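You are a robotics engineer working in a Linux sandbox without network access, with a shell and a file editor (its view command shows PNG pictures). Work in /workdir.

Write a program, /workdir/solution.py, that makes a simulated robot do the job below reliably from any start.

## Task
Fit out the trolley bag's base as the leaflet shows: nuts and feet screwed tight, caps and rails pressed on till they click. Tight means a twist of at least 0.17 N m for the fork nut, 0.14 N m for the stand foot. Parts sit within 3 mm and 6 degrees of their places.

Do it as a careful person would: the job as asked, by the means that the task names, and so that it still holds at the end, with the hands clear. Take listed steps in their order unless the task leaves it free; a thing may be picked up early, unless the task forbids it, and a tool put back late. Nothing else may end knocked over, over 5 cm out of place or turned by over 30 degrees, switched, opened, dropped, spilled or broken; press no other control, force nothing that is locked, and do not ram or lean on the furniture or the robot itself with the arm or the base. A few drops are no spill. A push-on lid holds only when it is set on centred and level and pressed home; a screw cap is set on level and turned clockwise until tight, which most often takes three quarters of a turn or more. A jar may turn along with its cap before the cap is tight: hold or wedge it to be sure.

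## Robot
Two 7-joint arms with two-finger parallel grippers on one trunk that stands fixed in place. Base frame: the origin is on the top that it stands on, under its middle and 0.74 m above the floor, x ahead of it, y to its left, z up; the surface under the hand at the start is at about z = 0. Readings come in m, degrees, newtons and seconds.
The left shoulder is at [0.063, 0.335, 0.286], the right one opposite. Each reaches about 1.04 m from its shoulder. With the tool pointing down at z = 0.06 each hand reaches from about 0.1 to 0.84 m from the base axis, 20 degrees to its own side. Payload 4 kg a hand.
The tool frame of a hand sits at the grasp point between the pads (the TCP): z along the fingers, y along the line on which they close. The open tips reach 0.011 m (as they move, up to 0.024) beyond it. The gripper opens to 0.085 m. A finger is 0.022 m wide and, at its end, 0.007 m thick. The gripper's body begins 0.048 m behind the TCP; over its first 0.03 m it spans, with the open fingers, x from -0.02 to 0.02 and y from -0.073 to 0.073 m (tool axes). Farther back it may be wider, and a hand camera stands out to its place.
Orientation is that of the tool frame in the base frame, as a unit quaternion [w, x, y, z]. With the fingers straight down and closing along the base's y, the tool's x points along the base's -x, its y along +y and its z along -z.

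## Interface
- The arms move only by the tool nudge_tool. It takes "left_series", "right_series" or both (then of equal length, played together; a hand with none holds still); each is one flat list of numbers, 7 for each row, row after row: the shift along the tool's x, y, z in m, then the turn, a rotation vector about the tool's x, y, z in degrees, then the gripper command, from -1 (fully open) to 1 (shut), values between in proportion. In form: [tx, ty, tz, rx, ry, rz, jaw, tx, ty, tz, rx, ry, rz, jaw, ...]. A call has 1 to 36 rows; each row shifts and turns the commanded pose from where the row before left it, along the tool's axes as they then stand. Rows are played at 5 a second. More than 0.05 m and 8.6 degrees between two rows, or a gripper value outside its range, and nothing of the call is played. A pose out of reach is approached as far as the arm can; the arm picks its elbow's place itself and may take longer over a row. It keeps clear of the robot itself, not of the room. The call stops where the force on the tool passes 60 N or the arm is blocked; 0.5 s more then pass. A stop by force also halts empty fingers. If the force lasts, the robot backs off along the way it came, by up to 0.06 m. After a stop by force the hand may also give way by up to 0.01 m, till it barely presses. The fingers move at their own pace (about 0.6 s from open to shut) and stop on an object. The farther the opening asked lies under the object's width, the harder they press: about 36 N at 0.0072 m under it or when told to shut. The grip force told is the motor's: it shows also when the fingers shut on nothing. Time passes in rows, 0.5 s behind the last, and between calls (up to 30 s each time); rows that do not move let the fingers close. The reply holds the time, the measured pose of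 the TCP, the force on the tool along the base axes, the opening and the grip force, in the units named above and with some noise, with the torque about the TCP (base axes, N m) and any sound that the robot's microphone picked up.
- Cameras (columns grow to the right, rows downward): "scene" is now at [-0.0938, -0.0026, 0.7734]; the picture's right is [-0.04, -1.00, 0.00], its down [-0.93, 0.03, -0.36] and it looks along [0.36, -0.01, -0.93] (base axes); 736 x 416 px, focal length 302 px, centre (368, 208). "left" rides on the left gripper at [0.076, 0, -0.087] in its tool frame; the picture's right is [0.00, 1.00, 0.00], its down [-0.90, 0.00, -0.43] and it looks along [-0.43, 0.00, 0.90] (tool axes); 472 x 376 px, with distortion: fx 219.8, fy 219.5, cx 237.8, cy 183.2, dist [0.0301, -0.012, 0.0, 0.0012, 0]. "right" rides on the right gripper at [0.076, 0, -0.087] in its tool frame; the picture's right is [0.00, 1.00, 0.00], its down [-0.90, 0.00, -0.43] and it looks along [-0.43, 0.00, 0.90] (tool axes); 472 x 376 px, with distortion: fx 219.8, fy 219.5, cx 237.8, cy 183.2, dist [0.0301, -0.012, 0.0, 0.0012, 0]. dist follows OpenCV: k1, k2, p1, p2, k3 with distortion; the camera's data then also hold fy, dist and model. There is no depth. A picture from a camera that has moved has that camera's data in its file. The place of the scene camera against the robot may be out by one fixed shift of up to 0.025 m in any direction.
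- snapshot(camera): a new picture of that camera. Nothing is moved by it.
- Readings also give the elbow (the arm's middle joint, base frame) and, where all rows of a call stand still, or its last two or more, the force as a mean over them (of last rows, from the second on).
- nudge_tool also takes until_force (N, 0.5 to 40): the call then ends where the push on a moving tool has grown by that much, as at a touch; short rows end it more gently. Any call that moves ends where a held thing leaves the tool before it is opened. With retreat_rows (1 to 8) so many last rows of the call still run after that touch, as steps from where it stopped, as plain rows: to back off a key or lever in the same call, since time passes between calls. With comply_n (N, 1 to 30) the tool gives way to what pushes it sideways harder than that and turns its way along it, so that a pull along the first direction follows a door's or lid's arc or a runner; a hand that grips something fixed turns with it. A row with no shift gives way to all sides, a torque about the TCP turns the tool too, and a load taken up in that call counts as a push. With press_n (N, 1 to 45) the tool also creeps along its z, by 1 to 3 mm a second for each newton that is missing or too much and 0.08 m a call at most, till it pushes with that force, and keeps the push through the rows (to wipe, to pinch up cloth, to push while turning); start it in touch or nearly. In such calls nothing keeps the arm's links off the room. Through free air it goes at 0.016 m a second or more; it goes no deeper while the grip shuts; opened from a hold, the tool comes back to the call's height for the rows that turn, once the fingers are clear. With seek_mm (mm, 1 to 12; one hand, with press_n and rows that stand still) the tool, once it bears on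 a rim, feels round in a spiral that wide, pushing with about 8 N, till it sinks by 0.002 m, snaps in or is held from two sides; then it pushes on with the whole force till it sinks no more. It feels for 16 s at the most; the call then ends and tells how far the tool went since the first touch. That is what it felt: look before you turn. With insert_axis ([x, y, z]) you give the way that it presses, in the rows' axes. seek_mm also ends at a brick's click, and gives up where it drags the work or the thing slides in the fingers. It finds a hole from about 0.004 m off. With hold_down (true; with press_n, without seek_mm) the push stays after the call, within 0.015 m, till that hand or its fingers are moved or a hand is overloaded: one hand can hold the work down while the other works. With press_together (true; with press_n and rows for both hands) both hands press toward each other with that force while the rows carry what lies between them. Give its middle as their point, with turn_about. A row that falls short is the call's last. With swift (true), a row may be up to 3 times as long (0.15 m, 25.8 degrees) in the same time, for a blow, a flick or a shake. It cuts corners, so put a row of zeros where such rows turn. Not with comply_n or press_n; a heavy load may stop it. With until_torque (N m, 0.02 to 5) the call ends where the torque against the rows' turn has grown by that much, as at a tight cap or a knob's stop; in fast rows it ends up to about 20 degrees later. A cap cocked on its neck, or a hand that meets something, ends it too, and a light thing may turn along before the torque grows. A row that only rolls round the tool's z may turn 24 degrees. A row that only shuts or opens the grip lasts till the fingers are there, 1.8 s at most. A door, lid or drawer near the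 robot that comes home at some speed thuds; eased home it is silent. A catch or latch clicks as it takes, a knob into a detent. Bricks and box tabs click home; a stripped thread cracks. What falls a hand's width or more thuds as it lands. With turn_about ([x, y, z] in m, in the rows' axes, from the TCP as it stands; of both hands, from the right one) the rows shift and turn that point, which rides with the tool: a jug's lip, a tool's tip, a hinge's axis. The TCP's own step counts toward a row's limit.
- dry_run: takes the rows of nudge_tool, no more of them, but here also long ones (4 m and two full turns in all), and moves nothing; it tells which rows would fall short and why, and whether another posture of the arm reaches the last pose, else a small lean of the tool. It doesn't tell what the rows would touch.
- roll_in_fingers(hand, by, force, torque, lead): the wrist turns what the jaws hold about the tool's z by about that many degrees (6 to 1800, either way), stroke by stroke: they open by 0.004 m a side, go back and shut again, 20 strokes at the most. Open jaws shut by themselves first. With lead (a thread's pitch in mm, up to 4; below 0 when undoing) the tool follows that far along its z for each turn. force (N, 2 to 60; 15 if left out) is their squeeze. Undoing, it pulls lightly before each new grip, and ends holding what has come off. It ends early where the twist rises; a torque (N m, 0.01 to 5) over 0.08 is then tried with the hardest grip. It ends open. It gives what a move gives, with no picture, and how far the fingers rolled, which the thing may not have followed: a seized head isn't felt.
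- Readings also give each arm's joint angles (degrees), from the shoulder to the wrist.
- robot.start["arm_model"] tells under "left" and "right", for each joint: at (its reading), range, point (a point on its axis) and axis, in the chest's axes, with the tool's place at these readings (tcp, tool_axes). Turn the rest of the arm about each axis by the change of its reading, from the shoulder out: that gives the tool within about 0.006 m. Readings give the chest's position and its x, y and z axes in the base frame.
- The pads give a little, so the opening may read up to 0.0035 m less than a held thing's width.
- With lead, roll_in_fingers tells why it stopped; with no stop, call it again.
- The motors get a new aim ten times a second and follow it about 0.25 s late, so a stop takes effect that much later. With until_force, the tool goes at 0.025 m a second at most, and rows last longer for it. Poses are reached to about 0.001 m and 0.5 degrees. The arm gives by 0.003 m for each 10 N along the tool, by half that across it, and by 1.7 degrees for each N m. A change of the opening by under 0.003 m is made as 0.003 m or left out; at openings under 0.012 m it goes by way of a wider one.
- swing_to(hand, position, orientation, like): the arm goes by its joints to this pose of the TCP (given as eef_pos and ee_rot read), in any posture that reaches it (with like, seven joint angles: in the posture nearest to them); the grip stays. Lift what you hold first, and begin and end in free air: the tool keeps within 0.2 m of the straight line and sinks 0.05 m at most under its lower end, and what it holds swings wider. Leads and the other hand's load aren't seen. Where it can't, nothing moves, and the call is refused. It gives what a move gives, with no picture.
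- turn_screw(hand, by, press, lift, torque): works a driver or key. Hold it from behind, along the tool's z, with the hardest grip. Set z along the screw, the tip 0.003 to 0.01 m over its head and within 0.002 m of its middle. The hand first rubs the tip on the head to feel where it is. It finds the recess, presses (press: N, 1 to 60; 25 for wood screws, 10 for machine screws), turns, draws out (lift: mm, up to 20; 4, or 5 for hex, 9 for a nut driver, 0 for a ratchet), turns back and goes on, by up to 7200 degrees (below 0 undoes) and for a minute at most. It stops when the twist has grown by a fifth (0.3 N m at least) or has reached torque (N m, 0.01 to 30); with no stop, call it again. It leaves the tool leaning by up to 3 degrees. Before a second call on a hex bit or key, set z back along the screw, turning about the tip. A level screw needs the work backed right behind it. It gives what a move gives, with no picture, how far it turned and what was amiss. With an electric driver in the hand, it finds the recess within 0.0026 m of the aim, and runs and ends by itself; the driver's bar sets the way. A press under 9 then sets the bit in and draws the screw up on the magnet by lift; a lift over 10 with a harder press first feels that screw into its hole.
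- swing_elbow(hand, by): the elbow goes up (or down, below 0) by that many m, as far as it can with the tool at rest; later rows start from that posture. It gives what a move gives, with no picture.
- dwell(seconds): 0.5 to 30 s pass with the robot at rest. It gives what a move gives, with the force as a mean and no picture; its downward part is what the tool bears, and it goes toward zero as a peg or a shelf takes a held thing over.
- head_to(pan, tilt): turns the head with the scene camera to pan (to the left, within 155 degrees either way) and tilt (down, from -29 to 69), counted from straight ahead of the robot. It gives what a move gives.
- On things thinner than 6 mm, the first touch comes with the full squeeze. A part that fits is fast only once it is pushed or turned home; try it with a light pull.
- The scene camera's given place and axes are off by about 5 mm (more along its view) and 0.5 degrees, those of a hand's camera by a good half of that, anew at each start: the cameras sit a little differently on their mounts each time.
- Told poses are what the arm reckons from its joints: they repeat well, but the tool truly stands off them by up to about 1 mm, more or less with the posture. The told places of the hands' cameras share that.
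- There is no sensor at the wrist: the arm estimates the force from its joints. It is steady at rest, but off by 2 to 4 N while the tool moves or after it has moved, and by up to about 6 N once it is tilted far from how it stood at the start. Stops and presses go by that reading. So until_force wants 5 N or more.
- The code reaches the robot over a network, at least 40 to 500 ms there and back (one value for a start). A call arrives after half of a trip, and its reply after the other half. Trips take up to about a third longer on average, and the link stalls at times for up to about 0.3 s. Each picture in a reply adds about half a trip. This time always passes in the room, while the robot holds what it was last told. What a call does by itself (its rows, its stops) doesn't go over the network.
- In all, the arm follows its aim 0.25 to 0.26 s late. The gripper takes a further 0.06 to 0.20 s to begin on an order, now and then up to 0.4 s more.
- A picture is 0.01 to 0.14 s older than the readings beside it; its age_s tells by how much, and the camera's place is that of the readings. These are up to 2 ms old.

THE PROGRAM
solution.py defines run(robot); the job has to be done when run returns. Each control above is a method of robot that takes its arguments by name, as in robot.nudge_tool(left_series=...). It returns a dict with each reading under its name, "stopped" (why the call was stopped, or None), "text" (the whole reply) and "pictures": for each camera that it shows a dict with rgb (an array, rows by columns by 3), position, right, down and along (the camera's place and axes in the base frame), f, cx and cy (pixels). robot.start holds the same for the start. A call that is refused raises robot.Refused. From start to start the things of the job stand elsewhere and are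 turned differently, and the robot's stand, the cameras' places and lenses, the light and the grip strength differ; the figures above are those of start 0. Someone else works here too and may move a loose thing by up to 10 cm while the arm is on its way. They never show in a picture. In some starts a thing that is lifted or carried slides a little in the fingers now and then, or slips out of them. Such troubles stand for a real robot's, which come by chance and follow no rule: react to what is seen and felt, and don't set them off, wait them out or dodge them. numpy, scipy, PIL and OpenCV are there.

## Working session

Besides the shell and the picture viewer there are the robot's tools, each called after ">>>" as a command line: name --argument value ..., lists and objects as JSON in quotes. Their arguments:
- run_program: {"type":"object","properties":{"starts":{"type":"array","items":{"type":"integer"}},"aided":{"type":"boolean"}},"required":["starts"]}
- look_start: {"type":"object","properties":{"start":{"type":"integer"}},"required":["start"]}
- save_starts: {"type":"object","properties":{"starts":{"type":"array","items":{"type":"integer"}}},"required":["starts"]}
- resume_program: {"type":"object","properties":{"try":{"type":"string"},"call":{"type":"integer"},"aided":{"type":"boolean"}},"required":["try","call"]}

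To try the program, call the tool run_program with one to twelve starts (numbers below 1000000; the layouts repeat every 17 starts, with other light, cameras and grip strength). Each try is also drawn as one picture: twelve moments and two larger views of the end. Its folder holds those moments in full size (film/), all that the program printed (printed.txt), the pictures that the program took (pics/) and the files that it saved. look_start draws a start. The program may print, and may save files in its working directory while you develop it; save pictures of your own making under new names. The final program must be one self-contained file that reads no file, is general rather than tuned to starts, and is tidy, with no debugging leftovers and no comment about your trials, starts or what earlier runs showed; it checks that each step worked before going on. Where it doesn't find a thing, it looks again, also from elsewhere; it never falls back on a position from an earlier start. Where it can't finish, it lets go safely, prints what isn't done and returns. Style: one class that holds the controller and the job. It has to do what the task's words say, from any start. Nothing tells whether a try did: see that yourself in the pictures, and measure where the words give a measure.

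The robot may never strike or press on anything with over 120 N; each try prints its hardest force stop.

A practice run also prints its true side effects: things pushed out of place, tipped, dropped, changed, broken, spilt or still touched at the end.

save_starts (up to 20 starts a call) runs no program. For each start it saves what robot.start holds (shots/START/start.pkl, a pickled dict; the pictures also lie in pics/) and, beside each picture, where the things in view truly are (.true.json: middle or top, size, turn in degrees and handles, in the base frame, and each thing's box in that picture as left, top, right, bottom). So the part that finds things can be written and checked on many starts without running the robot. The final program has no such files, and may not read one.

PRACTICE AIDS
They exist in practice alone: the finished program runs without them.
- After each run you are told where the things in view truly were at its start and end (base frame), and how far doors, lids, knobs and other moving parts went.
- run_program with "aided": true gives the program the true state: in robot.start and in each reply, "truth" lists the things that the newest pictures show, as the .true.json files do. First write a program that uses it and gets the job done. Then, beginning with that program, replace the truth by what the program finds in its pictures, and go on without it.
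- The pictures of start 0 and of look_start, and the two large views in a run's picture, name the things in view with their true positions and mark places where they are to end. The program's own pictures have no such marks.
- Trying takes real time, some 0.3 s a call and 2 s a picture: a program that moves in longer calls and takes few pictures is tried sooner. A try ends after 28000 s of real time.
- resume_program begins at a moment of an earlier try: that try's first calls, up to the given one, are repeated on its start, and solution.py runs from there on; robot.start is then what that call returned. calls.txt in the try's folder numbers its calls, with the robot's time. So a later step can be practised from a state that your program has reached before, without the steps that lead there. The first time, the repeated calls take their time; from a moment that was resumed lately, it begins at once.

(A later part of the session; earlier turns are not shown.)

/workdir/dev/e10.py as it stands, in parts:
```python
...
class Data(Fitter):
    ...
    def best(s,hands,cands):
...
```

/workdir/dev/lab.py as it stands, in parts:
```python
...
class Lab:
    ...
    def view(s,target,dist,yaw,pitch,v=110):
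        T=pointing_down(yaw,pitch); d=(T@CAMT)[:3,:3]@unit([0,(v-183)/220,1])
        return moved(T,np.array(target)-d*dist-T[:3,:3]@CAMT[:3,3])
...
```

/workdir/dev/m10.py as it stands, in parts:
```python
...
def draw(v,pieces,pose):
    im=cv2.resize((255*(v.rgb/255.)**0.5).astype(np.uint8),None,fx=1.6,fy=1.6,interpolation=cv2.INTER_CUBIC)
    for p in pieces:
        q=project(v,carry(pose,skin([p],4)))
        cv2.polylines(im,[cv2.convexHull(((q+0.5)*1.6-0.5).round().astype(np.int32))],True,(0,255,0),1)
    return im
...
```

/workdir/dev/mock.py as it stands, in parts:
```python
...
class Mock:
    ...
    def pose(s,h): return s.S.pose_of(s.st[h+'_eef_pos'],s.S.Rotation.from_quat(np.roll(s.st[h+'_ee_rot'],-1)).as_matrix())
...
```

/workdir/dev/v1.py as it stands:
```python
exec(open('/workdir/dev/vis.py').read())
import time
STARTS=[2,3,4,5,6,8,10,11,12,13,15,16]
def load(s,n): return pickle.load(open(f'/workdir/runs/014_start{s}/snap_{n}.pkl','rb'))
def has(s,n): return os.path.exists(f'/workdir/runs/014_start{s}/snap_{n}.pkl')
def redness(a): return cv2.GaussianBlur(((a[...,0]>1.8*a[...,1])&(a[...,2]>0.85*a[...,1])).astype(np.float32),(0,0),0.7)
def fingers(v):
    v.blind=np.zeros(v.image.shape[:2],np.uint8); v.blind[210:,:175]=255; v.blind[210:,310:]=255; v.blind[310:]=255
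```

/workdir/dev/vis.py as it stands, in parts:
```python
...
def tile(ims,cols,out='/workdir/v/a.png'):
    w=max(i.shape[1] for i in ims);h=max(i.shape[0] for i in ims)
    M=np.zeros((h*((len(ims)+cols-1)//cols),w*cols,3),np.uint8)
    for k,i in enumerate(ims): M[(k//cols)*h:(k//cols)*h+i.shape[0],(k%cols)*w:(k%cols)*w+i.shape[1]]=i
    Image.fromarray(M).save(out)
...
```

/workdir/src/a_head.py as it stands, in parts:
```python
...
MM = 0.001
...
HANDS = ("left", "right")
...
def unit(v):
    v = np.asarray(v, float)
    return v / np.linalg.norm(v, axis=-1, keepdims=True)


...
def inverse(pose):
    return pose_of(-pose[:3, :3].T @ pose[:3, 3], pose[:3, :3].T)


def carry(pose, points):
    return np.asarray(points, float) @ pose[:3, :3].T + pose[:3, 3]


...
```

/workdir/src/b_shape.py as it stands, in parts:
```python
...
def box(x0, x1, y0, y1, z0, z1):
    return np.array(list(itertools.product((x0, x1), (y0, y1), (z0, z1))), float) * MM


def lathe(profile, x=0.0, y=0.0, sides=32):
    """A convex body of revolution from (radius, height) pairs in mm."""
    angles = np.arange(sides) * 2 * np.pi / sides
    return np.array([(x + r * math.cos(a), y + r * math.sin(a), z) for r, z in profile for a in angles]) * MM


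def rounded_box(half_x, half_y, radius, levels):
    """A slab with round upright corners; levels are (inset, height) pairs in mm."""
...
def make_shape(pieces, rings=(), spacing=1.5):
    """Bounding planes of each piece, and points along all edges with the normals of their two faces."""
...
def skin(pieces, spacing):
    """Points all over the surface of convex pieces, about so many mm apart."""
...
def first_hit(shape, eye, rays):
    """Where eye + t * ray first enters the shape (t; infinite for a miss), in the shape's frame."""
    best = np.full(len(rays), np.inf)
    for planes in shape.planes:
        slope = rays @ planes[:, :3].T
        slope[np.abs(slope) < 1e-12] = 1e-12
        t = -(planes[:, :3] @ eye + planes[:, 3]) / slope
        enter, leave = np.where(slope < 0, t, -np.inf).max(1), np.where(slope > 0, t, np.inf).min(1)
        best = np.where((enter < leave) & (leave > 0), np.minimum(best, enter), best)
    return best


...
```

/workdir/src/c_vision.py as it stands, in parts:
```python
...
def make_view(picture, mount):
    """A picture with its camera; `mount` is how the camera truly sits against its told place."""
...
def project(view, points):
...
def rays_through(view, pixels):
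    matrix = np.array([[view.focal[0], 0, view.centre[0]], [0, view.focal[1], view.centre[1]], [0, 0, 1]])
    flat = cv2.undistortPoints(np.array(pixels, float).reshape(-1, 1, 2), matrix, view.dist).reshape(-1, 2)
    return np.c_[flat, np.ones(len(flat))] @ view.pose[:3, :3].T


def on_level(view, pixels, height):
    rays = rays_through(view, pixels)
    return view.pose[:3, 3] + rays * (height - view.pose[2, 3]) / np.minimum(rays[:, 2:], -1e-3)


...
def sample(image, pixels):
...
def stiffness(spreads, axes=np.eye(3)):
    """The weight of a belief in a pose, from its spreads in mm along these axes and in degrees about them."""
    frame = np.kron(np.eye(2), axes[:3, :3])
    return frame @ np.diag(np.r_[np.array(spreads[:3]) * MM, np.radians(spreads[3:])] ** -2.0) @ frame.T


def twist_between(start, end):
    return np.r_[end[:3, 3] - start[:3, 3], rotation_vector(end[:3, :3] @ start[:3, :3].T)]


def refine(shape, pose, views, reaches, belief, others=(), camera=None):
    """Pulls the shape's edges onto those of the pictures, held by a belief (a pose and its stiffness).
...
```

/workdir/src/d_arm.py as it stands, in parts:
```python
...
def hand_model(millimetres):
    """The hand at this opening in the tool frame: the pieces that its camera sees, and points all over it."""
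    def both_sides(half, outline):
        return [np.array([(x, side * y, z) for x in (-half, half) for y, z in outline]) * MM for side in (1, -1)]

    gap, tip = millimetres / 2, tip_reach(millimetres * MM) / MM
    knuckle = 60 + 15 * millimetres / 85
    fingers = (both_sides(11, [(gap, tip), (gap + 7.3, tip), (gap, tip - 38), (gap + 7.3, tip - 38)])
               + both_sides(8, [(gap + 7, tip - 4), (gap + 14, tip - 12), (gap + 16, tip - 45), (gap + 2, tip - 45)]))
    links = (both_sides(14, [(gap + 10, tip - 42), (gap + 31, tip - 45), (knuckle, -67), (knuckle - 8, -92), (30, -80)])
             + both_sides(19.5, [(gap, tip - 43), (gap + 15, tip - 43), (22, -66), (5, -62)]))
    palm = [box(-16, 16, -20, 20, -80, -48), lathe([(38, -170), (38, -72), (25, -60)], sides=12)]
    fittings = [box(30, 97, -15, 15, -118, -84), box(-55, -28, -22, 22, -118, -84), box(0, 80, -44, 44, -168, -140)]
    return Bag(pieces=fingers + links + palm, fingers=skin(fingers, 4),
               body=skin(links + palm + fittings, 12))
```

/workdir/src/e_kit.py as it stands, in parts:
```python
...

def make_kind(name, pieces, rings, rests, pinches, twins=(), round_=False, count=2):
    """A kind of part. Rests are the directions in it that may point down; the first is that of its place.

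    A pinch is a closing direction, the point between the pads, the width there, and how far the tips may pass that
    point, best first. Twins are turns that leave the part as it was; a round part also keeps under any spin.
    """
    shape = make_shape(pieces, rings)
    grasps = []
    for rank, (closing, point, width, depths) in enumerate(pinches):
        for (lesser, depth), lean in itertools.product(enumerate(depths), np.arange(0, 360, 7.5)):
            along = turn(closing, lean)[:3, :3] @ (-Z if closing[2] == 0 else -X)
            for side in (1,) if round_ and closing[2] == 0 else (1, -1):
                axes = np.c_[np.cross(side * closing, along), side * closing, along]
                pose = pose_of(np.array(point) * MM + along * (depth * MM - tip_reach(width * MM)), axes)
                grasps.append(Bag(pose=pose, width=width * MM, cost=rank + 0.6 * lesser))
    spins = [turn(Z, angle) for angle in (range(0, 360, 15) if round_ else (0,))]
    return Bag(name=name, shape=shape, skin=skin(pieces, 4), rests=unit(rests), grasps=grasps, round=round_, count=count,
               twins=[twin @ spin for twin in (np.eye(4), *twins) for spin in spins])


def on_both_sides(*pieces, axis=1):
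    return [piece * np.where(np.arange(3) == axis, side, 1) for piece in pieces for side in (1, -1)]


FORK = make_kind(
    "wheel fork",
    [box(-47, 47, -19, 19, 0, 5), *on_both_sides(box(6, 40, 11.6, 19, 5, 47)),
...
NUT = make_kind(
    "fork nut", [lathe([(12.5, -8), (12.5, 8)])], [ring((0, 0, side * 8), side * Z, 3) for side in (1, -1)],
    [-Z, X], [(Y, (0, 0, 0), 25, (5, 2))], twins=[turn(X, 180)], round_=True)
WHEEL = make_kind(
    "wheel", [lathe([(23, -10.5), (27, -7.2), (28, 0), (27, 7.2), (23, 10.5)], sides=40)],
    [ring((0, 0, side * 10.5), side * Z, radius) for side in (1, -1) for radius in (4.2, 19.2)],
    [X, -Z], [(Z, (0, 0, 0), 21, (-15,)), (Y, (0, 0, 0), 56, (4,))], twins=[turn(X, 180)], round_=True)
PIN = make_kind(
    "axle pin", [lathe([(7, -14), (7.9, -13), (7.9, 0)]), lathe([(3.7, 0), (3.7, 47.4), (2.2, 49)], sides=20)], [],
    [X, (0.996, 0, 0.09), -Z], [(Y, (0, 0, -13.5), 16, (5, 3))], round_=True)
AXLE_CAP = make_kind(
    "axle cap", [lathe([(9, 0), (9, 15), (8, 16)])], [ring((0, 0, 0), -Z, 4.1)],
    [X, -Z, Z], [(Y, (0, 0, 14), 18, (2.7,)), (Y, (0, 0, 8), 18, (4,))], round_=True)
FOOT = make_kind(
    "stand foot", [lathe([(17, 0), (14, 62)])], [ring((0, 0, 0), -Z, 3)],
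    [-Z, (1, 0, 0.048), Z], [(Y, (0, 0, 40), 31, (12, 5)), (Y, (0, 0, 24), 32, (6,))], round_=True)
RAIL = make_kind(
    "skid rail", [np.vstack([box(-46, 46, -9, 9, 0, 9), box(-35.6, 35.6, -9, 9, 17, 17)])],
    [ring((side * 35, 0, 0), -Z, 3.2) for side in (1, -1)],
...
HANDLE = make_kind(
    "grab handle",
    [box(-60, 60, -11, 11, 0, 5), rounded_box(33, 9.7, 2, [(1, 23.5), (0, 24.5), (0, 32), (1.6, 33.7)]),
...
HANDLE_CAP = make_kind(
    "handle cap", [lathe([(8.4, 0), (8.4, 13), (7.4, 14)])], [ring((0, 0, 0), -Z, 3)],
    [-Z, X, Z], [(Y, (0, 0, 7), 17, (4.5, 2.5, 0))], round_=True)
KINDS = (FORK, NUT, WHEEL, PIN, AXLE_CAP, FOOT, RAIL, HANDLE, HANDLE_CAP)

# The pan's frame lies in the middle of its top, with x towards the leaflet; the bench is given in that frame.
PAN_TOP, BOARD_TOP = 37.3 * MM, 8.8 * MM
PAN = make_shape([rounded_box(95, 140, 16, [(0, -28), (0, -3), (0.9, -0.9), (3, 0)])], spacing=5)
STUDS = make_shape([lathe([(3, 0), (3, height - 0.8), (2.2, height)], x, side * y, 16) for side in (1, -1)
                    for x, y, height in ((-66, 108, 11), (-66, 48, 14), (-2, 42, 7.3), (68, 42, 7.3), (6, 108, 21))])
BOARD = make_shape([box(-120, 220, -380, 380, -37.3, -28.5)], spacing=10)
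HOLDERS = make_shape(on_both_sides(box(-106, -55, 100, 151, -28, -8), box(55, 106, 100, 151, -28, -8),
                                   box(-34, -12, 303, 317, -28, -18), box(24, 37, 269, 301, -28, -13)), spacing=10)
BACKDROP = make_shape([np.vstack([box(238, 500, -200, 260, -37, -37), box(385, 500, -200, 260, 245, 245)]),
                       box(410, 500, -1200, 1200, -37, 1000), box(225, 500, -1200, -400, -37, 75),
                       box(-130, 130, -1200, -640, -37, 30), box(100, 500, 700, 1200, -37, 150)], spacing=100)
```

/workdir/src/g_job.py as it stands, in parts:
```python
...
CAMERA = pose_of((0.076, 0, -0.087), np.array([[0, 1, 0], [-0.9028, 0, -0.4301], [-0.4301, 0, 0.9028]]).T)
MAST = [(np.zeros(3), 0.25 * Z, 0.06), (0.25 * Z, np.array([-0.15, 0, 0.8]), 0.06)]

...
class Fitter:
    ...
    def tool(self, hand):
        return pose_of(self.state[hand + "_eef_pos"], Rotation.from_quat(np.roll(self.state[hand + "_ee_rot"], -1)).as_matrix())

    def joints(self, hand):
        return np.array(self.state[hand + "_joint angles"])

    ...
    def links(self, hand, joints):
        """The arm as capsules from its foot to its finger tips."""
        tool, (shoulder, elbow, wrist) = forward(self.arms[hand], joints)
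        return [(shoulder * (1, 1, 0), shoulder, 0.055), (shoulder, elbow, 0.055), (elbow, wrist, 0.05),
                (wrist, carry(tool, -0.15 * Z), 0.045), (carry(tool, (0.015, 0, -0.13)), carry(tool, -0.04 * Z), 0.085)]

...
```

View /workdir/v/a.png

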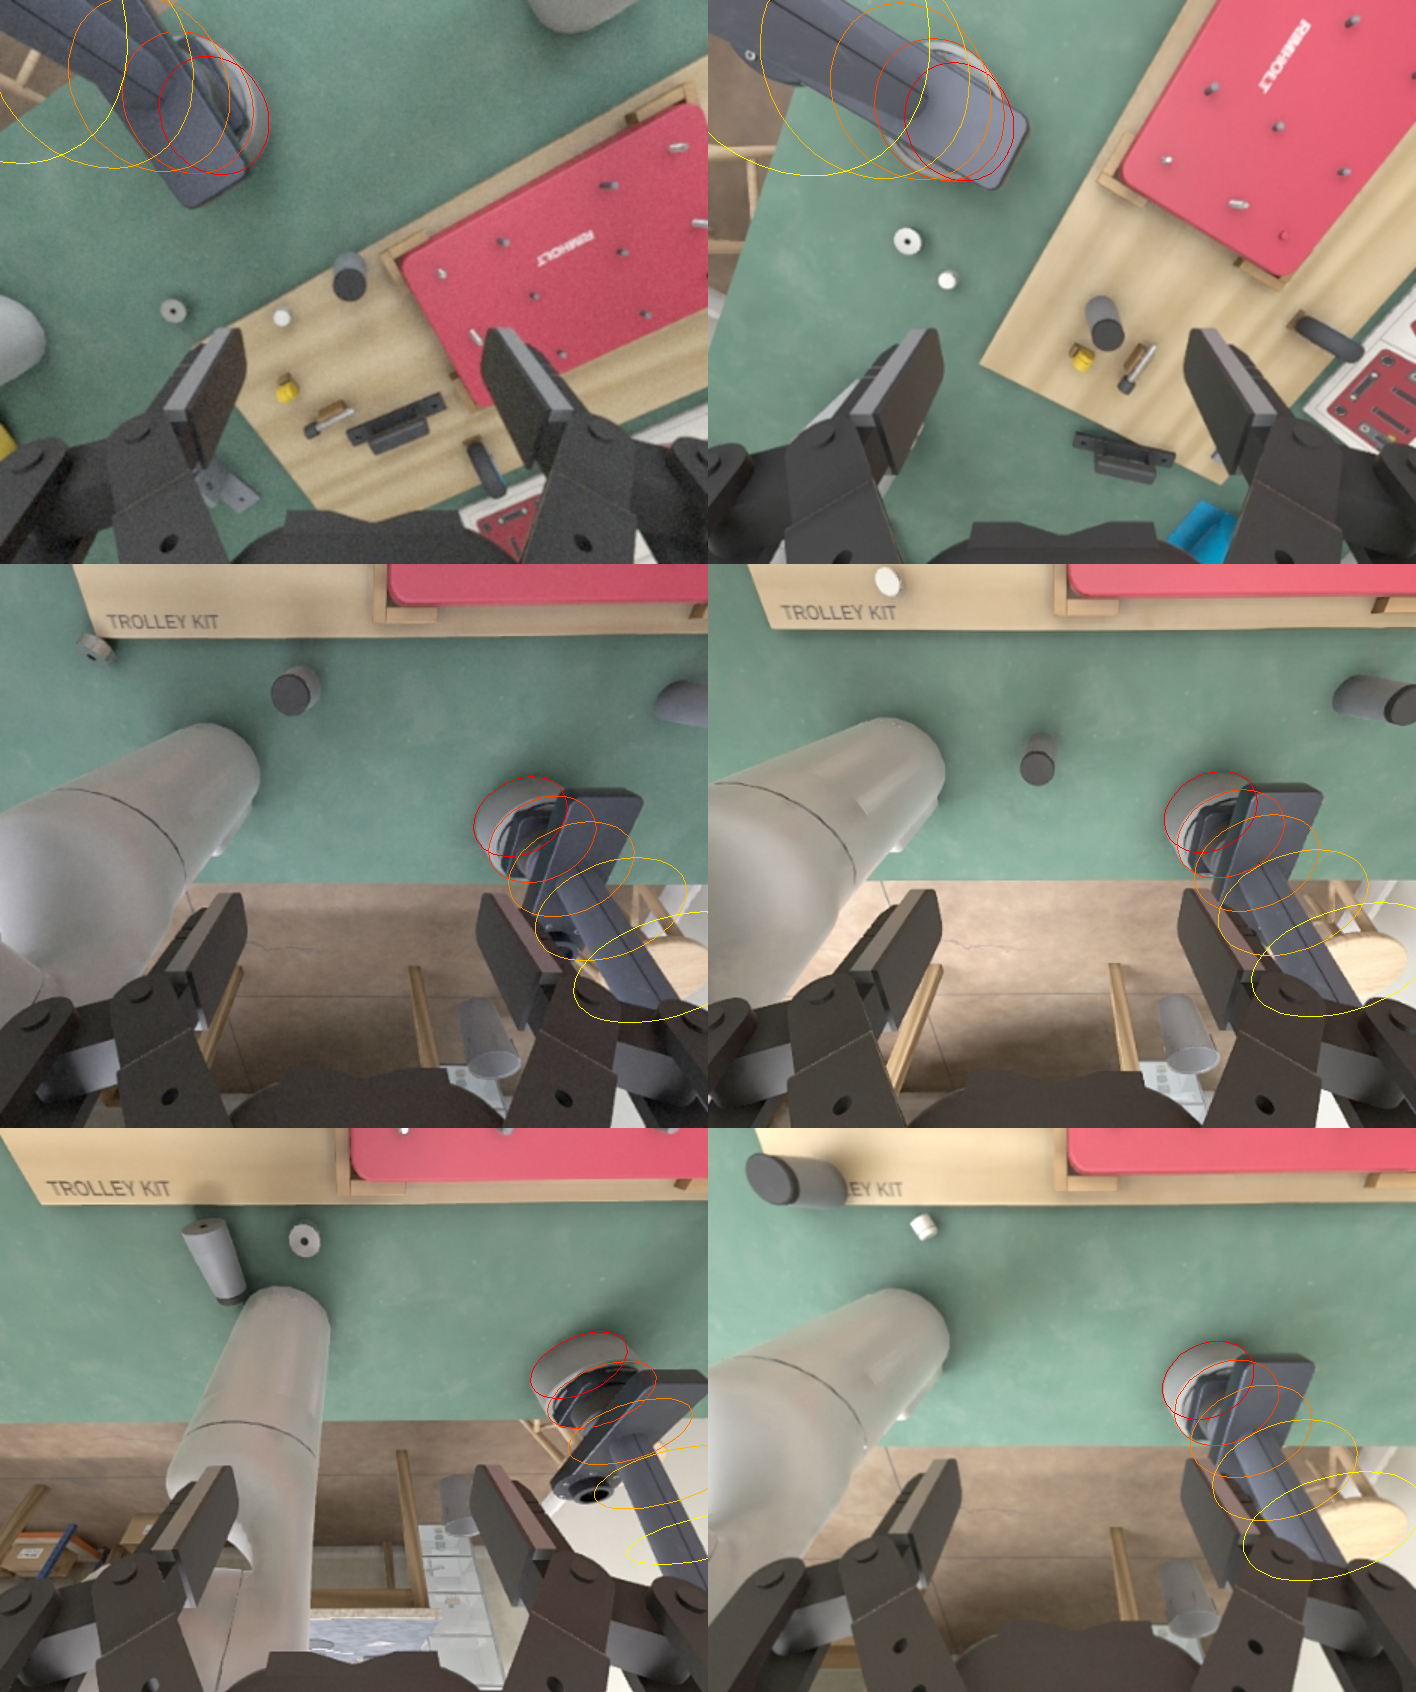

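```bash
cd /workdir && python3 - <<'EOF'
s=open('src/e_kit.py').read()
a=s.index("# The pan's frame lies")
s=s[:a]+'''# The pan's frame lies in the middle of its top, with x towards the leaflet; the bench is given in that frame.
PAN_TOP, BOARD_TOP = 37.3 * MM, 8.8 * MM
PAN = make_shape([rounded_box(95, 140, 16, [(0, -28), (0, -3), (0.9, -0.9), (3, 0)])], spacing=5)
STUDS = make_shape([lathe([(3, 0), (3, height - 0.8), (2.2, height)], x, side * y, 16) for side in (1, -1)
                    for x, y, height in ((-66, 108, 11), (-66, 48, 14), (-2, 42, 7.3), (68, 42, 7.3), (6, 108, 21))])
FITTED_PAN = make_shape(PAN.pieces + STUDS.pieces, spacing=3)
BOARD = make_shape([box(-116, 212, -380, 380, -37.3, -28.5)], spacing=10)
HOLDERS = make_shape(on_both_sides(box(-106, -55, 100, 151, -28, -8), box(55, 106, 100, 151, -28, -8),
                                   box(-34, -12, 303, 317, -28, -18), box(24, 37, 269, 301, -28, -13),
                                   box(58, 66, 104, 112, 0, 5)), spacing=10)
LETTERING = make_shape([box(-46, -33, -24, 24, 0, 0.1), box(-112, -99, 273, 368, -28.5, -28.4)], spacing=100)
BACKDROP = make_shape([np.vstack([box(238, 500, -200, 260, -37, -37), box(385, 500, -200, 260, 245, 245)]),
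                       box(410, 500, -1200, 1200, -37, 1000), box(208, 500, -1200, -408, -37, 75),
                       box(-130, 130, -1200, -640, -37, 30), box(100, 500, 700, 1200, -37, 150)], spacing=100)
WORK_AREA = box(-340, 400, -620, 620, 0, 0)
'''
open('src/e_kit.py','w').write(s)
EOF
cat > dev/v4.py <<'EOF'
exec(open('/workdir/dev/v1.py').read())
cal=pickle.load(open('/workdir/v/cal.pkl','rb'))
def hand_of(p): return min(HANDS,key=lambda h:np.linalg.norm(np.array(p['readings'][h+'_eef_pos'])-p['position']))
for s in STARTS:
  for h in HANDS:
    rows=[]
    for n in ('cal0','cal1','sur0','sur1','sur2'):
        p=load(s,f'{h}_{n}'); pan,m=cal[s,h]; v=make_view(p,m); fingers(v)
        g=np.mgrid[4:472:6,4:376:6].reshape(2,-1).T.astype(float); g=g[sample(v.blind,g)==0]
        e=carry(inverse(pan),v.pose[:3,3]); r=rays_through(v,g)@pan[:3,:3]
        P=carry(inverse(pan),on_level(v,g,0)); inside=(P[:,0]>-.3)&(P[:,0]<.2)&(np.abs(P[:,1])<.6)
        red=np.isfinite(first_hit(PAN,e,r)); wood=np.isfinite(first_hit(BOARD,e,r))&~red; mat=inside&~red&~wood
        col=sample(v.image,g)
        rows.append([np.median(col[k],0) if k.sum()>80 else [np.nan]*3 for k in (wood,mat,red)])
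    rows=np.array(rows); w=np.nanmedian(rows[:,0],0)
    print(s,h[0],'wood',w.round(),(w/w[1]).round(2),'G',rows[:,0,1].round(),'mat/wood',np.nanmedian(rows[:,1]/rows[:,0],0).round(2),'red/wood',np.nanmedian(rows[:,2]/rows[:,0],0).round(2))
EOF
python3 dev/v4.py
```

```text
2 l wood [192. 158. 117.] [1.22 1.   0.74] G [157. 153. 158. 174.  nan] mat/wood [0.45 0.71 0.86] red/wood [1.11 0.42 0.71]
2 r wood [173. 150. 112.] [1.15 1.   0.75] G [150. 167. 153. 142. 139.] mat/wood [0.44 0.71 0.84] red/wood [1.12 0.42 0.73]
3 l wood [173. 154. 117.] [1.12 1.   0.76] G [127. 154. 166. 143. 171.] mat/wood [0.48 0.75 0.9 ] red/wood [1.07 0.41 0.7 ]
3 r wood [160. 136. 101.] [1.17 1.   0.74] G [133. 140. 145. 125.  nan] mat/wood [0.46 0.75 0.88] red/wood [1.15 0.43 0.75]
4 l wood [157. 133.  99.] [1.18 1.   0.74] G [130. 133. 135. 133. 145.] mat/wood [0.45 0.72 0.85] red/wood [1.08 0.42 0.69]
4 r wood [187. 159. 117.] [1.18 1.   0.74] G [138. 159. 161. 157. 190.] mat/wood [0.43 0.67 0.79] red/wood [1.11 0.47 0.76]
5 l wood [152. 128.  97.] [1.19 1.   0.76] G [140. 123. 119. 128. 129.] mat/wood [0.46 0.73 0.88] red/wood [1.15 0.42 0.74]
5 r wood [167. 137. 105.] [1.22 1.   0.77] G [131. 137. 137. 143. 155.] mat/wood [0.39 0.63 0.75] red/wood [1.11 0.43 0.73]
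6 l wood [192. 159. 118.] [1.21 1.   0.74] G [156. 159. 165. 157. 179.] mat/wood [0.45 0.72 0.83] red/wood [1.15 0.48 0.77]
6 r wood [193. 158. 113.] [1.22 1.   0.72] G [148. 153. 158. 164. 166.] mat/wood [0.41 0.65 0.75] red/wood [1.12 0.45 0.74]
8 l wood [186. 155. 115.] [1.2  1.   0.74] G [151. 159. 155. 143. 156.] mat/wood [0.5  0.8  0.91] red/wood [1.11 0.43 0.73]
8 r wood [162. 134.  94.] [1.21 1.   0.7 ] G [131. 137. 149. 132.  nan] mat/wood [0.47 0.73 0.89] red/wood [1.18 0.44 0.75]
10 l wood [194. 165. 120.] [1.18 1.   0.73] G [159. 173. 178. 154. 165.] mat/wood [0.49 0.77 0.91] red/wood [1.12 0.43 0.73]
10 r wood [174. 150. 113.] [1.16 1.   0.75] G [144. 150. 154. 144. 162.] mat/wood [0.42 0.69 0.81] red/wood [1.16 0.44 0.75]
11 l wood [185. 161. 120.] [1.15 1.   0.75] G [147. 161. 166. 152. 161.] mat/wood [0.46 0.73 0.85] red/wood [1.09 0.44 0.72]
11 r wood [185. 160. 119.] [1.16 1.   0.74] G [160. 155. 156. 166. 163.] mat/wood [0.42 0.65 0.76] red/wood [1.09 0.45 0.73]
12 l wood [161. 128.  96.] [1.26 1.   0.75] G [135. 128. 121. 146. 126.] mat/wood [0.51 0.81 0.96] red/wood [1.16 0.43 0.74]
12 r wood [160. 129.  93.] [1.24 1.   0.72] G [114. 134. 129. 126. 145.] mat/wood [0.44 0.71 0.84] red/wood [1.17 0.42 0.72]
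13 l wood [195. 160. 117.] [1.22 1.   0.73] G [154. 158. 162. 177.  nan] mat/wood [0.43 0.68 0.79] red/wood [1.11 0.44 0.74]
13 r wood [191. 164. 121.] [1.16 1.   0.74] G [169. 164. 165. 157. 153.] mat/wood [0.44 0.71 0.83] red/wood [1.11 0.46 0.76]
15 l wood [180. 151. 113.] [1.19 1.   0.75] G [142. 151. 154. 138. 162.] mat/wood [0.46 0.75 0.88] red/wood [1.12 0.45 0.73]
15 r wood [191. 160. 120.] [1.19 1.   0.75] G [166. 151. 167. 160. 160.] mat/wood [0.42 0.66 0.77] red/wood [1.14 0.48 0.77]
16 l wood [180. 155. 113.] [1.16 1.   0.73] G [163. 154. 161. 144. 155.] mat/wood [0.48 0.76 0.92] red/wood [1.16 0.45 0.76]
16 r wood [175. 148. 110.] [1.18 1.   0.74] G [145. 136. 162. 148. 168.] mat/wood [0.42 0.68 0.79] red/wood [1.17 0.48 0.79]
```

```bash
cd /workdir && python3 - <<'EOF'
s=open('src/b_shape.py').read()
s=s.replace('''    best = np.full(len(rays), np.inf)
    for planes in shape.planes:
        slope = rays @ planes[:, :3].T
''','''    best, towards = np.full(len(rays), np.inf), shape.middle - eye
    near = np.flatnonzero(towards @ towards - (unit(rays) @ towards) ** 2 < shape.radius ** 2)
    for planes in shape.planes:
        slope = rays[near] @ planes[:, :3].T
''')
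s=s.replace('''        best = np.where((enter < leave) & (leave > 0), np.minimum(best, enter), best)''','''        best[near] = np.where((enter < leave) & (leave > 0), np.minimum(best[near], enter), best[near])''')
open('src/b_shape.py','w').write(s)
s=open('src/d_arm.py').read()
s=s.replace("return Bag(pieces=fingers + links + palm, fingers=","return Bag(shape=make_shape(fingers + links + palm, spacing=100), fingers=")
open('src/d_arm.py','w').write(s)
s=open('src/g_job.py').read()
s=s.replace("MAST = [(np.zeros(3), 0.25 * Z, 0.06), (0.25 * Z, np.array([-0.15, 0, 0.8]), 0.06)]",
"MAST = [(np.array(a), np.array(b), radius) for a, b, radius in (\n    ((0, 0, 0), (0, 0, 0.05), 0.055), ((0.045, 0, 0.125), (-0.08, 0, 0.1), 0.047), ((0, 0, 0.13), (-0.17, 0, 0.7), 0.04))]")
open('src/g_job.py','w').write(s)
EOF
cat > src/f_find.py <<'EOF'
# ---------------------------------------------------------------- telling parts from the bench

SURFACES = np.array([(81, 109, 95), (180, 151, 112), (203, 66, 83)], np.float32)  # mat, wood, pan
COARSE = 4


def ramp(value, low, high):
    return np.clip((value - low) / (high - low), 0, 1)


def widened(mask, pixels):
    return cv2.dilate(mask.astype(np.uint8), cv2.getStructuringElement(cv2.MORPH_ELLIPSE, (2 * pixels + 1,) * 2)) > 0


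def redness(view):
    red, green, blue = view.image.transpose(2, 0, 1)
    return ((red > 1.8 * green) & (blue > 0.85 * green)).astype(np.float32)


def read_colours(view, pan, solids, capsules):
    """Marks where the view is blocked, and how much each pixel differs from the bare bench."""
    height, width = view.image.shape[:2]
    grid = np.mgrid[:height // COARSE, :width // COARSE][::-1].reshape(2, -1).T * COARSE + (COARSE - 1) / 2
    eye, rays = view.pose[:3, 3], unit(rays_through(view, grid))

    def hit(shape, pose=pan):
        return first_hit(shape, carry(inverse(pose), eye), rays @ pose[:3, :3])

    def picture(mask):
        return cv2.resize(mask.reshape(height // COARSE, -1).astype(np.float32), (width, height)) > 0.3

    ground = carry(inverse(pan), on_level(view, grid, 0))[:, :2]
    blocked = ((ground < WORK_AREA.min(0)[:2]) | (ground > WORK_AREA.max(0)[:2])).any(1)
    for solid in ((BACKDROP, pan), *solids):
        blocked |= np.isfinite(hit(*solid))
    for start, end, radius in capsules:
        balls = np.linspace(start, end, 2 + int(np.linalg.norm(end - start) / 0.025)) - eye
        blocked |= ((balls ** 2).sum(1) - np.maximum(rays @ balls.T, 0) ** 2 < radius ** 2).any(1)
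    view.blind = widened(picture(blocked), 3).astype(np.uint8)
    view.printed = widened(picture(np.isfinite(hit(LETTERING))), 2)

    on_pan = hit(PAN)
    surface = np.where(on_pan < hit(HOLDERS), 2, np.isfinite(np.minimum(hit(BOARD), on_pan)).astype(int))
    smooth = cv2.GaussianBlur(view.image, (0, 0), 0.7)
    shown = ~blocked if (~blocked).sum() > 50 else np.ones(len(grid), bool)
    smooth /= np.median(sample(smooth, grid[shown]) / SURFACES[surface[shown]], axis=0).clip(0.2).astype(np.float32)
    near = [widened(picture(surface == k), 5) for k in range(3)]
    difference = np.full((height, width), 9, np.float32)
    for a, b, share in [(k, k, 0) for k in range(3)] + [(k, (k + 1) % 3, t) for k in range(3) for t in (0.25, 0.5, 0.75)]:
        colour, where = SURFACES[a] + share * (SURFACES[b] - SURFACES[a]), near[a] & near[b]
        light = np.clip(smooth[where] @ colour / (colour @ colour), 0.3 if a == b == 2 else 0.5, 1.4)[:, None]
        off = np.linalg.norm(smooth[where] / light - colour, axis=1) / np.linalg.norm(colour)
        difference[where] = np.minimum(difference[where], off)
    view.matter, view.tone = ramp(difference, 0.05, 0.13).astype(np.float32), smooth

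EOF
cat >> dev/v1.py <<'EOF'
cal=pickle.load(open('/workdir/v/cal.pkl','rb'))
def hand_of(p): return min(HANDS,key=lambda h:np.linalg.norm(np.array(p['readings'][h+'_eef_pos'])-p['position']))
def fitter(p):
    f=Fitter(Bag(start=p['readings'])); return f
def getview(s,n):
    p=load(s,n); f=fitter(p)
    if n=='scene':
        pan=cal[s,'right'][0]; v=make_view(p,np.eye(4)); v.matter=redness(v)
        r=refine(PAN,pan,[v],(16,8,4,2),(pan,stiffness([.01]*6)),camera=stiffness([15,15,15,.5,.5,.5]))
        v.matter=None
        r=refine(make_shape(PAN.pieces+BOARD.pieces,spacing=5),pan,[v],(4,2,2),(pan,stiffness([.01]*6)),camera=stiffness([15,15,15,.5,.5,.5]))
        v.fit=r
    else:
        h=hand_of(p); pan,m=cal[s,h]; v=make_view(p,m)
    read_colours(v,pan,[(hand_model(round(f.width(h)/MM)).shape,f.tool(h)) for h in HANDS],MAST+[c for h in HANDS for c in f.links(h,f.joints(h))[:(4 if n!='scene' and h==hand_of(p) else 5)]])
    v.rgb=p['rgb']; v.pan=pan
    return v
def mview(v):
    a=(255*(v.rgb/255)**.7); a[v.blind>0]=a[v.blind>0]*.5+(0,0,90); m=(v.matter*(v.blind==0))[...,None]*.6
    return (a*(1-m)+m*(255,0,255)).astype(np.uint8)
EOF
sed -i 's/^def redness.*$//' dev/v1.py
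cat > dev/v5.py <<'EOF'
exec(open('/workdir/dev/v1.py').read())
L=[(2,'left_cal0'),(5,'right_cal1'),(6,'left_sur0'),(8,'right_sur0'),(10,'left_sur1'),(13,'right_sur1'),(16,'left_sur2'),(11,'right_sur2'),(5,'left_sur1')]
t=time.time(); V=[getview(*a) for a in L]; print(time.time()-t)
tile([mview(v) for v in V],3)
V=[getview(s,'scene') for s in (5,6,8,16)]; tile([mview(v)[40:370] for v in V],2,'/workdir/v/b.png')
for v in V: print(twist_between(np.eye(4),v.fit.mount),v.fit.share)
EOF
python3 dev/v5.py
```

```text
0.9969794750213623
[ 0.006 -0.011  0.01  -0.008  0.003  0.012] 0.847733799252366
[-0.013 -0.015  0.008 -0.01   0.01   0.001] 0.8204743213104271
[-0.005 -0.018  0.004 -0.007 -0.    -0.003] 0.7812015543137559
[-0.016 -0.011 -0.002 -0.01  -0.004 -0.004] 0.784102199193242
```

View /workdir/v/a.png

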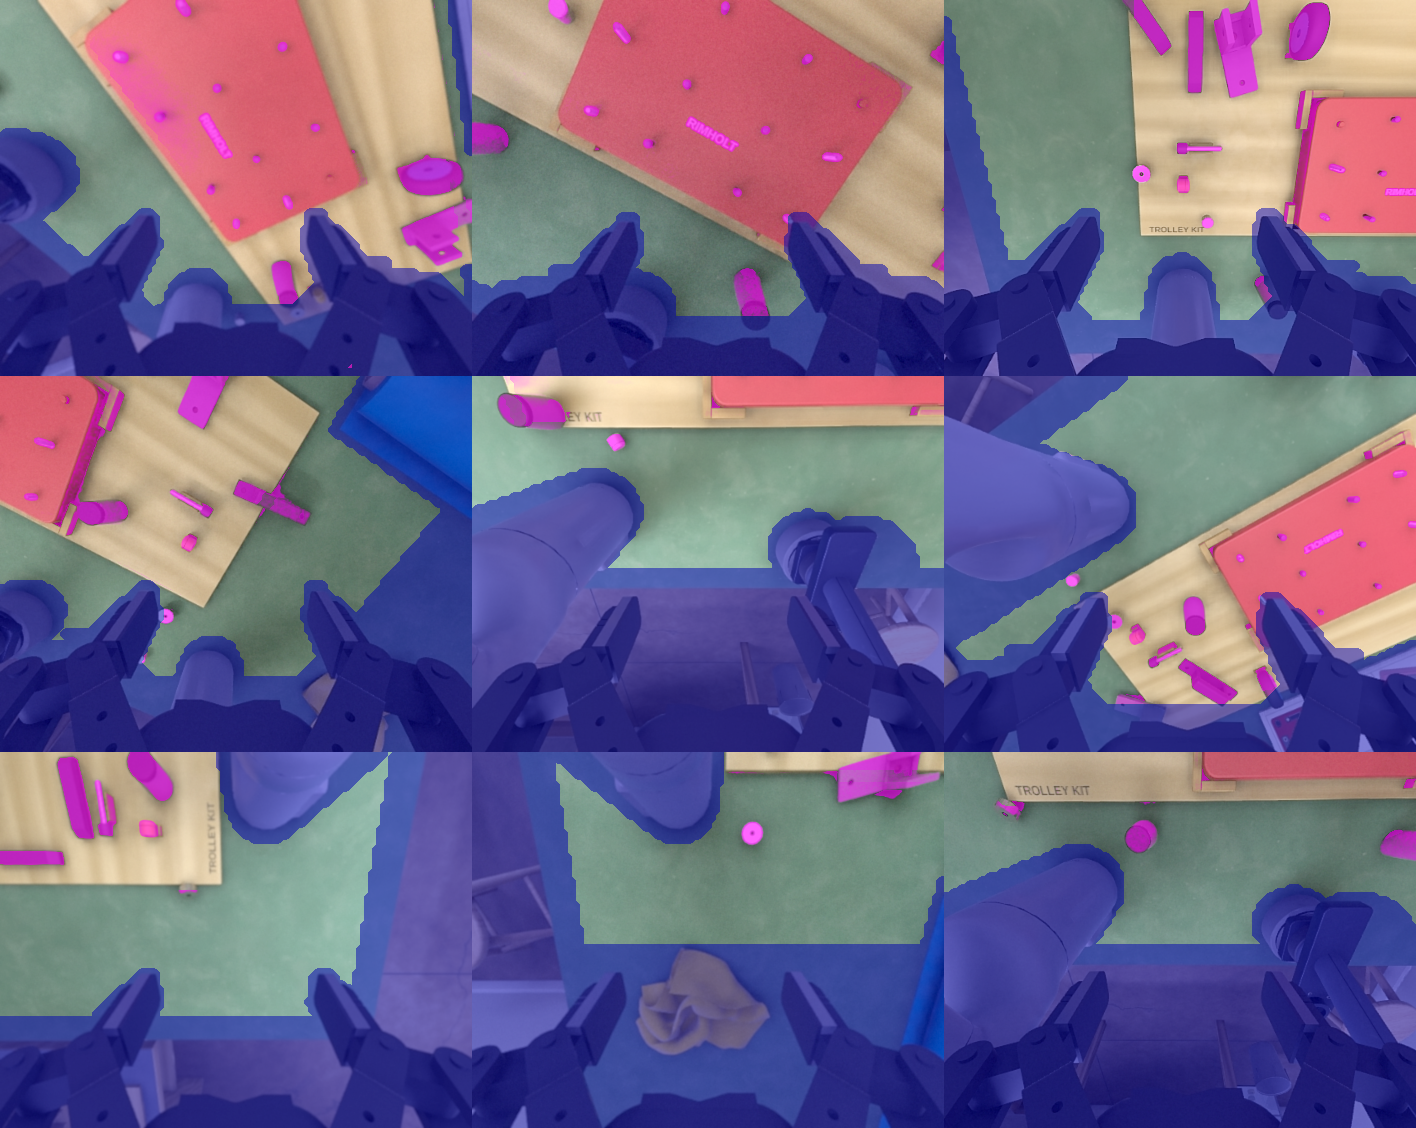

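View /workdir/v/b.png

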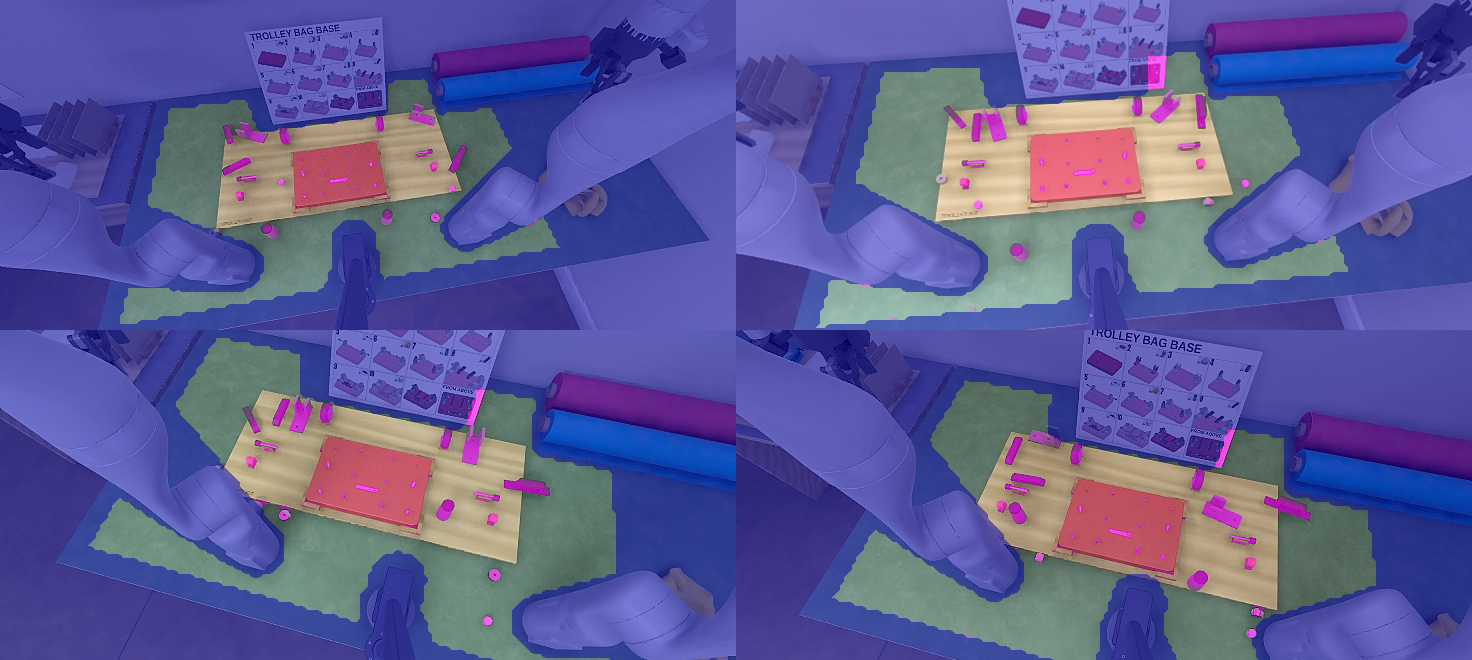

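```bash
cd /workdir && python3 - <<'EOF'
s=open('src/e_kit.py').read()
s=s.replace("box(238, 500, -200, 260, -37, -37), box(385, 500, -200, 260, 245, 245)","box(238, 500, -270, 270, -37, -37), box(385, 500, -270, 270, 245, 245)")
s=s.replace('''    return Bag(name=name, shape=shape, skin=skin(pieces, 4), rests=unit(rests), grasps=grasps, round=round_, count=count,
               twins=[twin @ spin for twin in (np.eye(4), *twins) for spin in spins])''','''    return Bag(name=name, shape=shape, skin=skin(pieces, 4), rests=unit(rests), grasps=grasps, round=round_, count=count,
               colours=colours, twins=[twin @ spin for twin in (np.eye(4), *twins) for spin in spins])''')
s=s.replace("def make_kind(name, pieces,","def make_kind(name, colours, pieces,")
for n,c in [("wheel fork","grey"),("fork nut","shiny"),("wheel","dark"),("axle pin","shiny"),("axle cap","yellow"),("stand foot","dark"),("skid rail","dark"),("grab handle","dark"),("handle cap","shiny")]:
    s=s.replace(f'    "{n}",',f'    "{n}", "{c}",')
open('src/e_kit.py','w').write(s)
s=open('src/f_find.py').read()
s=s.replace('''    view.printed = widened(picture(np.isfinite(hit(LETTERING))), 2)

    on_pan = hit(PAN)
    surface = np.where(on_pan < hit(HOLDERS), 2, np.isfinite(np.minimum(hit(BOARD), on_pan)).astype(int))
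''','''    on_pan, on_holders = hit(PAN), hit(HOLDERS)
    view.busy = (widened(picture((on_holders < on_pan) | np.isfinite(hit(LETTERING))), 2)
                 | widened(silhouette(view, STUDS, pan), 3))
    surface = np.where(on_pan < on_holders, 2, np.isfinite(np.minimum(hit(BOARD), on_pan)).astype(int))
''')
a=s.index("    for a, b, share in"); b=s.index("    view.matter, view.tone")
s=s[:a]+'''    palette = [(SURFACES[0], near[0], 0.4), (SURFACES[1], near[1], 0.5)]
    palette += [(SURFACES[2] + sheen, near[2], 0.25) for sheen in (-20, 0, 25)]
    palette += [(SURFACES[2] + share * (SURFACES[k] - SURFACES[2]), near[2] & near[k], 0.4)
                for k in (0, 1) for share in (0.25, 0.5, 0.75)]
    for colour, where, shade in palette:
        light = np.clip(smooth[where] @ colour / (colour @ colour), shade, 1.4)[:, None]
        off = np.linalg.norm(smooth[where] / light - colour, axis=1) / np.linalg.norm(colour)
        difference[where] = np.minimum(difference[where], off)
'''+s[b:]
s=s.replace('''def read_colours(''','''def draw(canvas, shape, pixels):
    """Fills the shape's pieces, given the pixels of all its corners."""
    for piece in np.split((pixels * 16).round().astype(np.int32), np.cumsum([len(piece) for piece in shape.pieces[:-1]], dtype=int)):
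        cv2.fillConvexPoly(canvas, cv2.convexHull(piece), 1, cv2.LINE_8, 4)
    return canvas


def silhouette(view, shape, pose):
    canvas, corners = np.zeros(view.image.shape[:2], np.uint8), carry(pose, shape.corners)
    if ((corners - view.pose[:3, 3]) @ view.pose[:3, 2]).max() > 0.02:
        draw(canvas, shape, project(view, corners))
    return canvas > 0


def read_colours(''')
open('src/f_find.py','w').write(s)
EOF
cat >> dev/v1.py <<'EOF'
NAME={k.name:k for k in KINDS}; NAME['trolley wheel']=WHEEL
def parts_of(s):
    out=[]
    for l in open(f'/workdir/runs/014_start{s}/printed.txt'):
        if l.startswith('part '):
            a,r=l[5:].split('['); k,name=a.strip().split(' ',1); c,r=r.split(']'); out.append((int(k),name,np.array(eval(c)),int(r.split()[0]),r.split()[1]))
    return out
def crop(v,c,r=0.045,size=170,f=None):
    q=project(v,c)[0]; h=r*v.focal[0]/np.linalg.norm(v.pose[:3,3]-c)
    M=np.array([[size/2/h,0,size/2-q[0]*size/2/h],[0,size/2/h,size/2-q[1]*size/2/h]])
    return cv2.warpAffine((255*(v.rgb/255)**.7).astype(np.uint8) if f is None else f,M,(size,size),flags=cv2.INTER_CUBIC),M
EOF
cat > dev/v5.py <<'EOF'
exec(open('/workdir/dev/v1.py').read())
ims=[]
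for s in STARTS:
    for k,name,c,tilt,h in parts_of(s):
        if name in('fork nut','handle cap') and (tilt>2 or s in(2,6,11,13)):
            for ab in 'ab':
                v=getview(s,f'part{k}_{ab}'); a=crop(v,c,.025,116)[0]; b=crop(v,c,.025,116,np.repeat((v.matter*255).astype(np.uint8)[...,None],3,2))[0]
                cv2.putText(a,f'{s}.{k} T{tilt}',(2,10),0,.4,(255,255,0)); ims+=[a,b]
tile(ims,12)
EOF
python3 dev/v5.py
```

```text
(no output)
```

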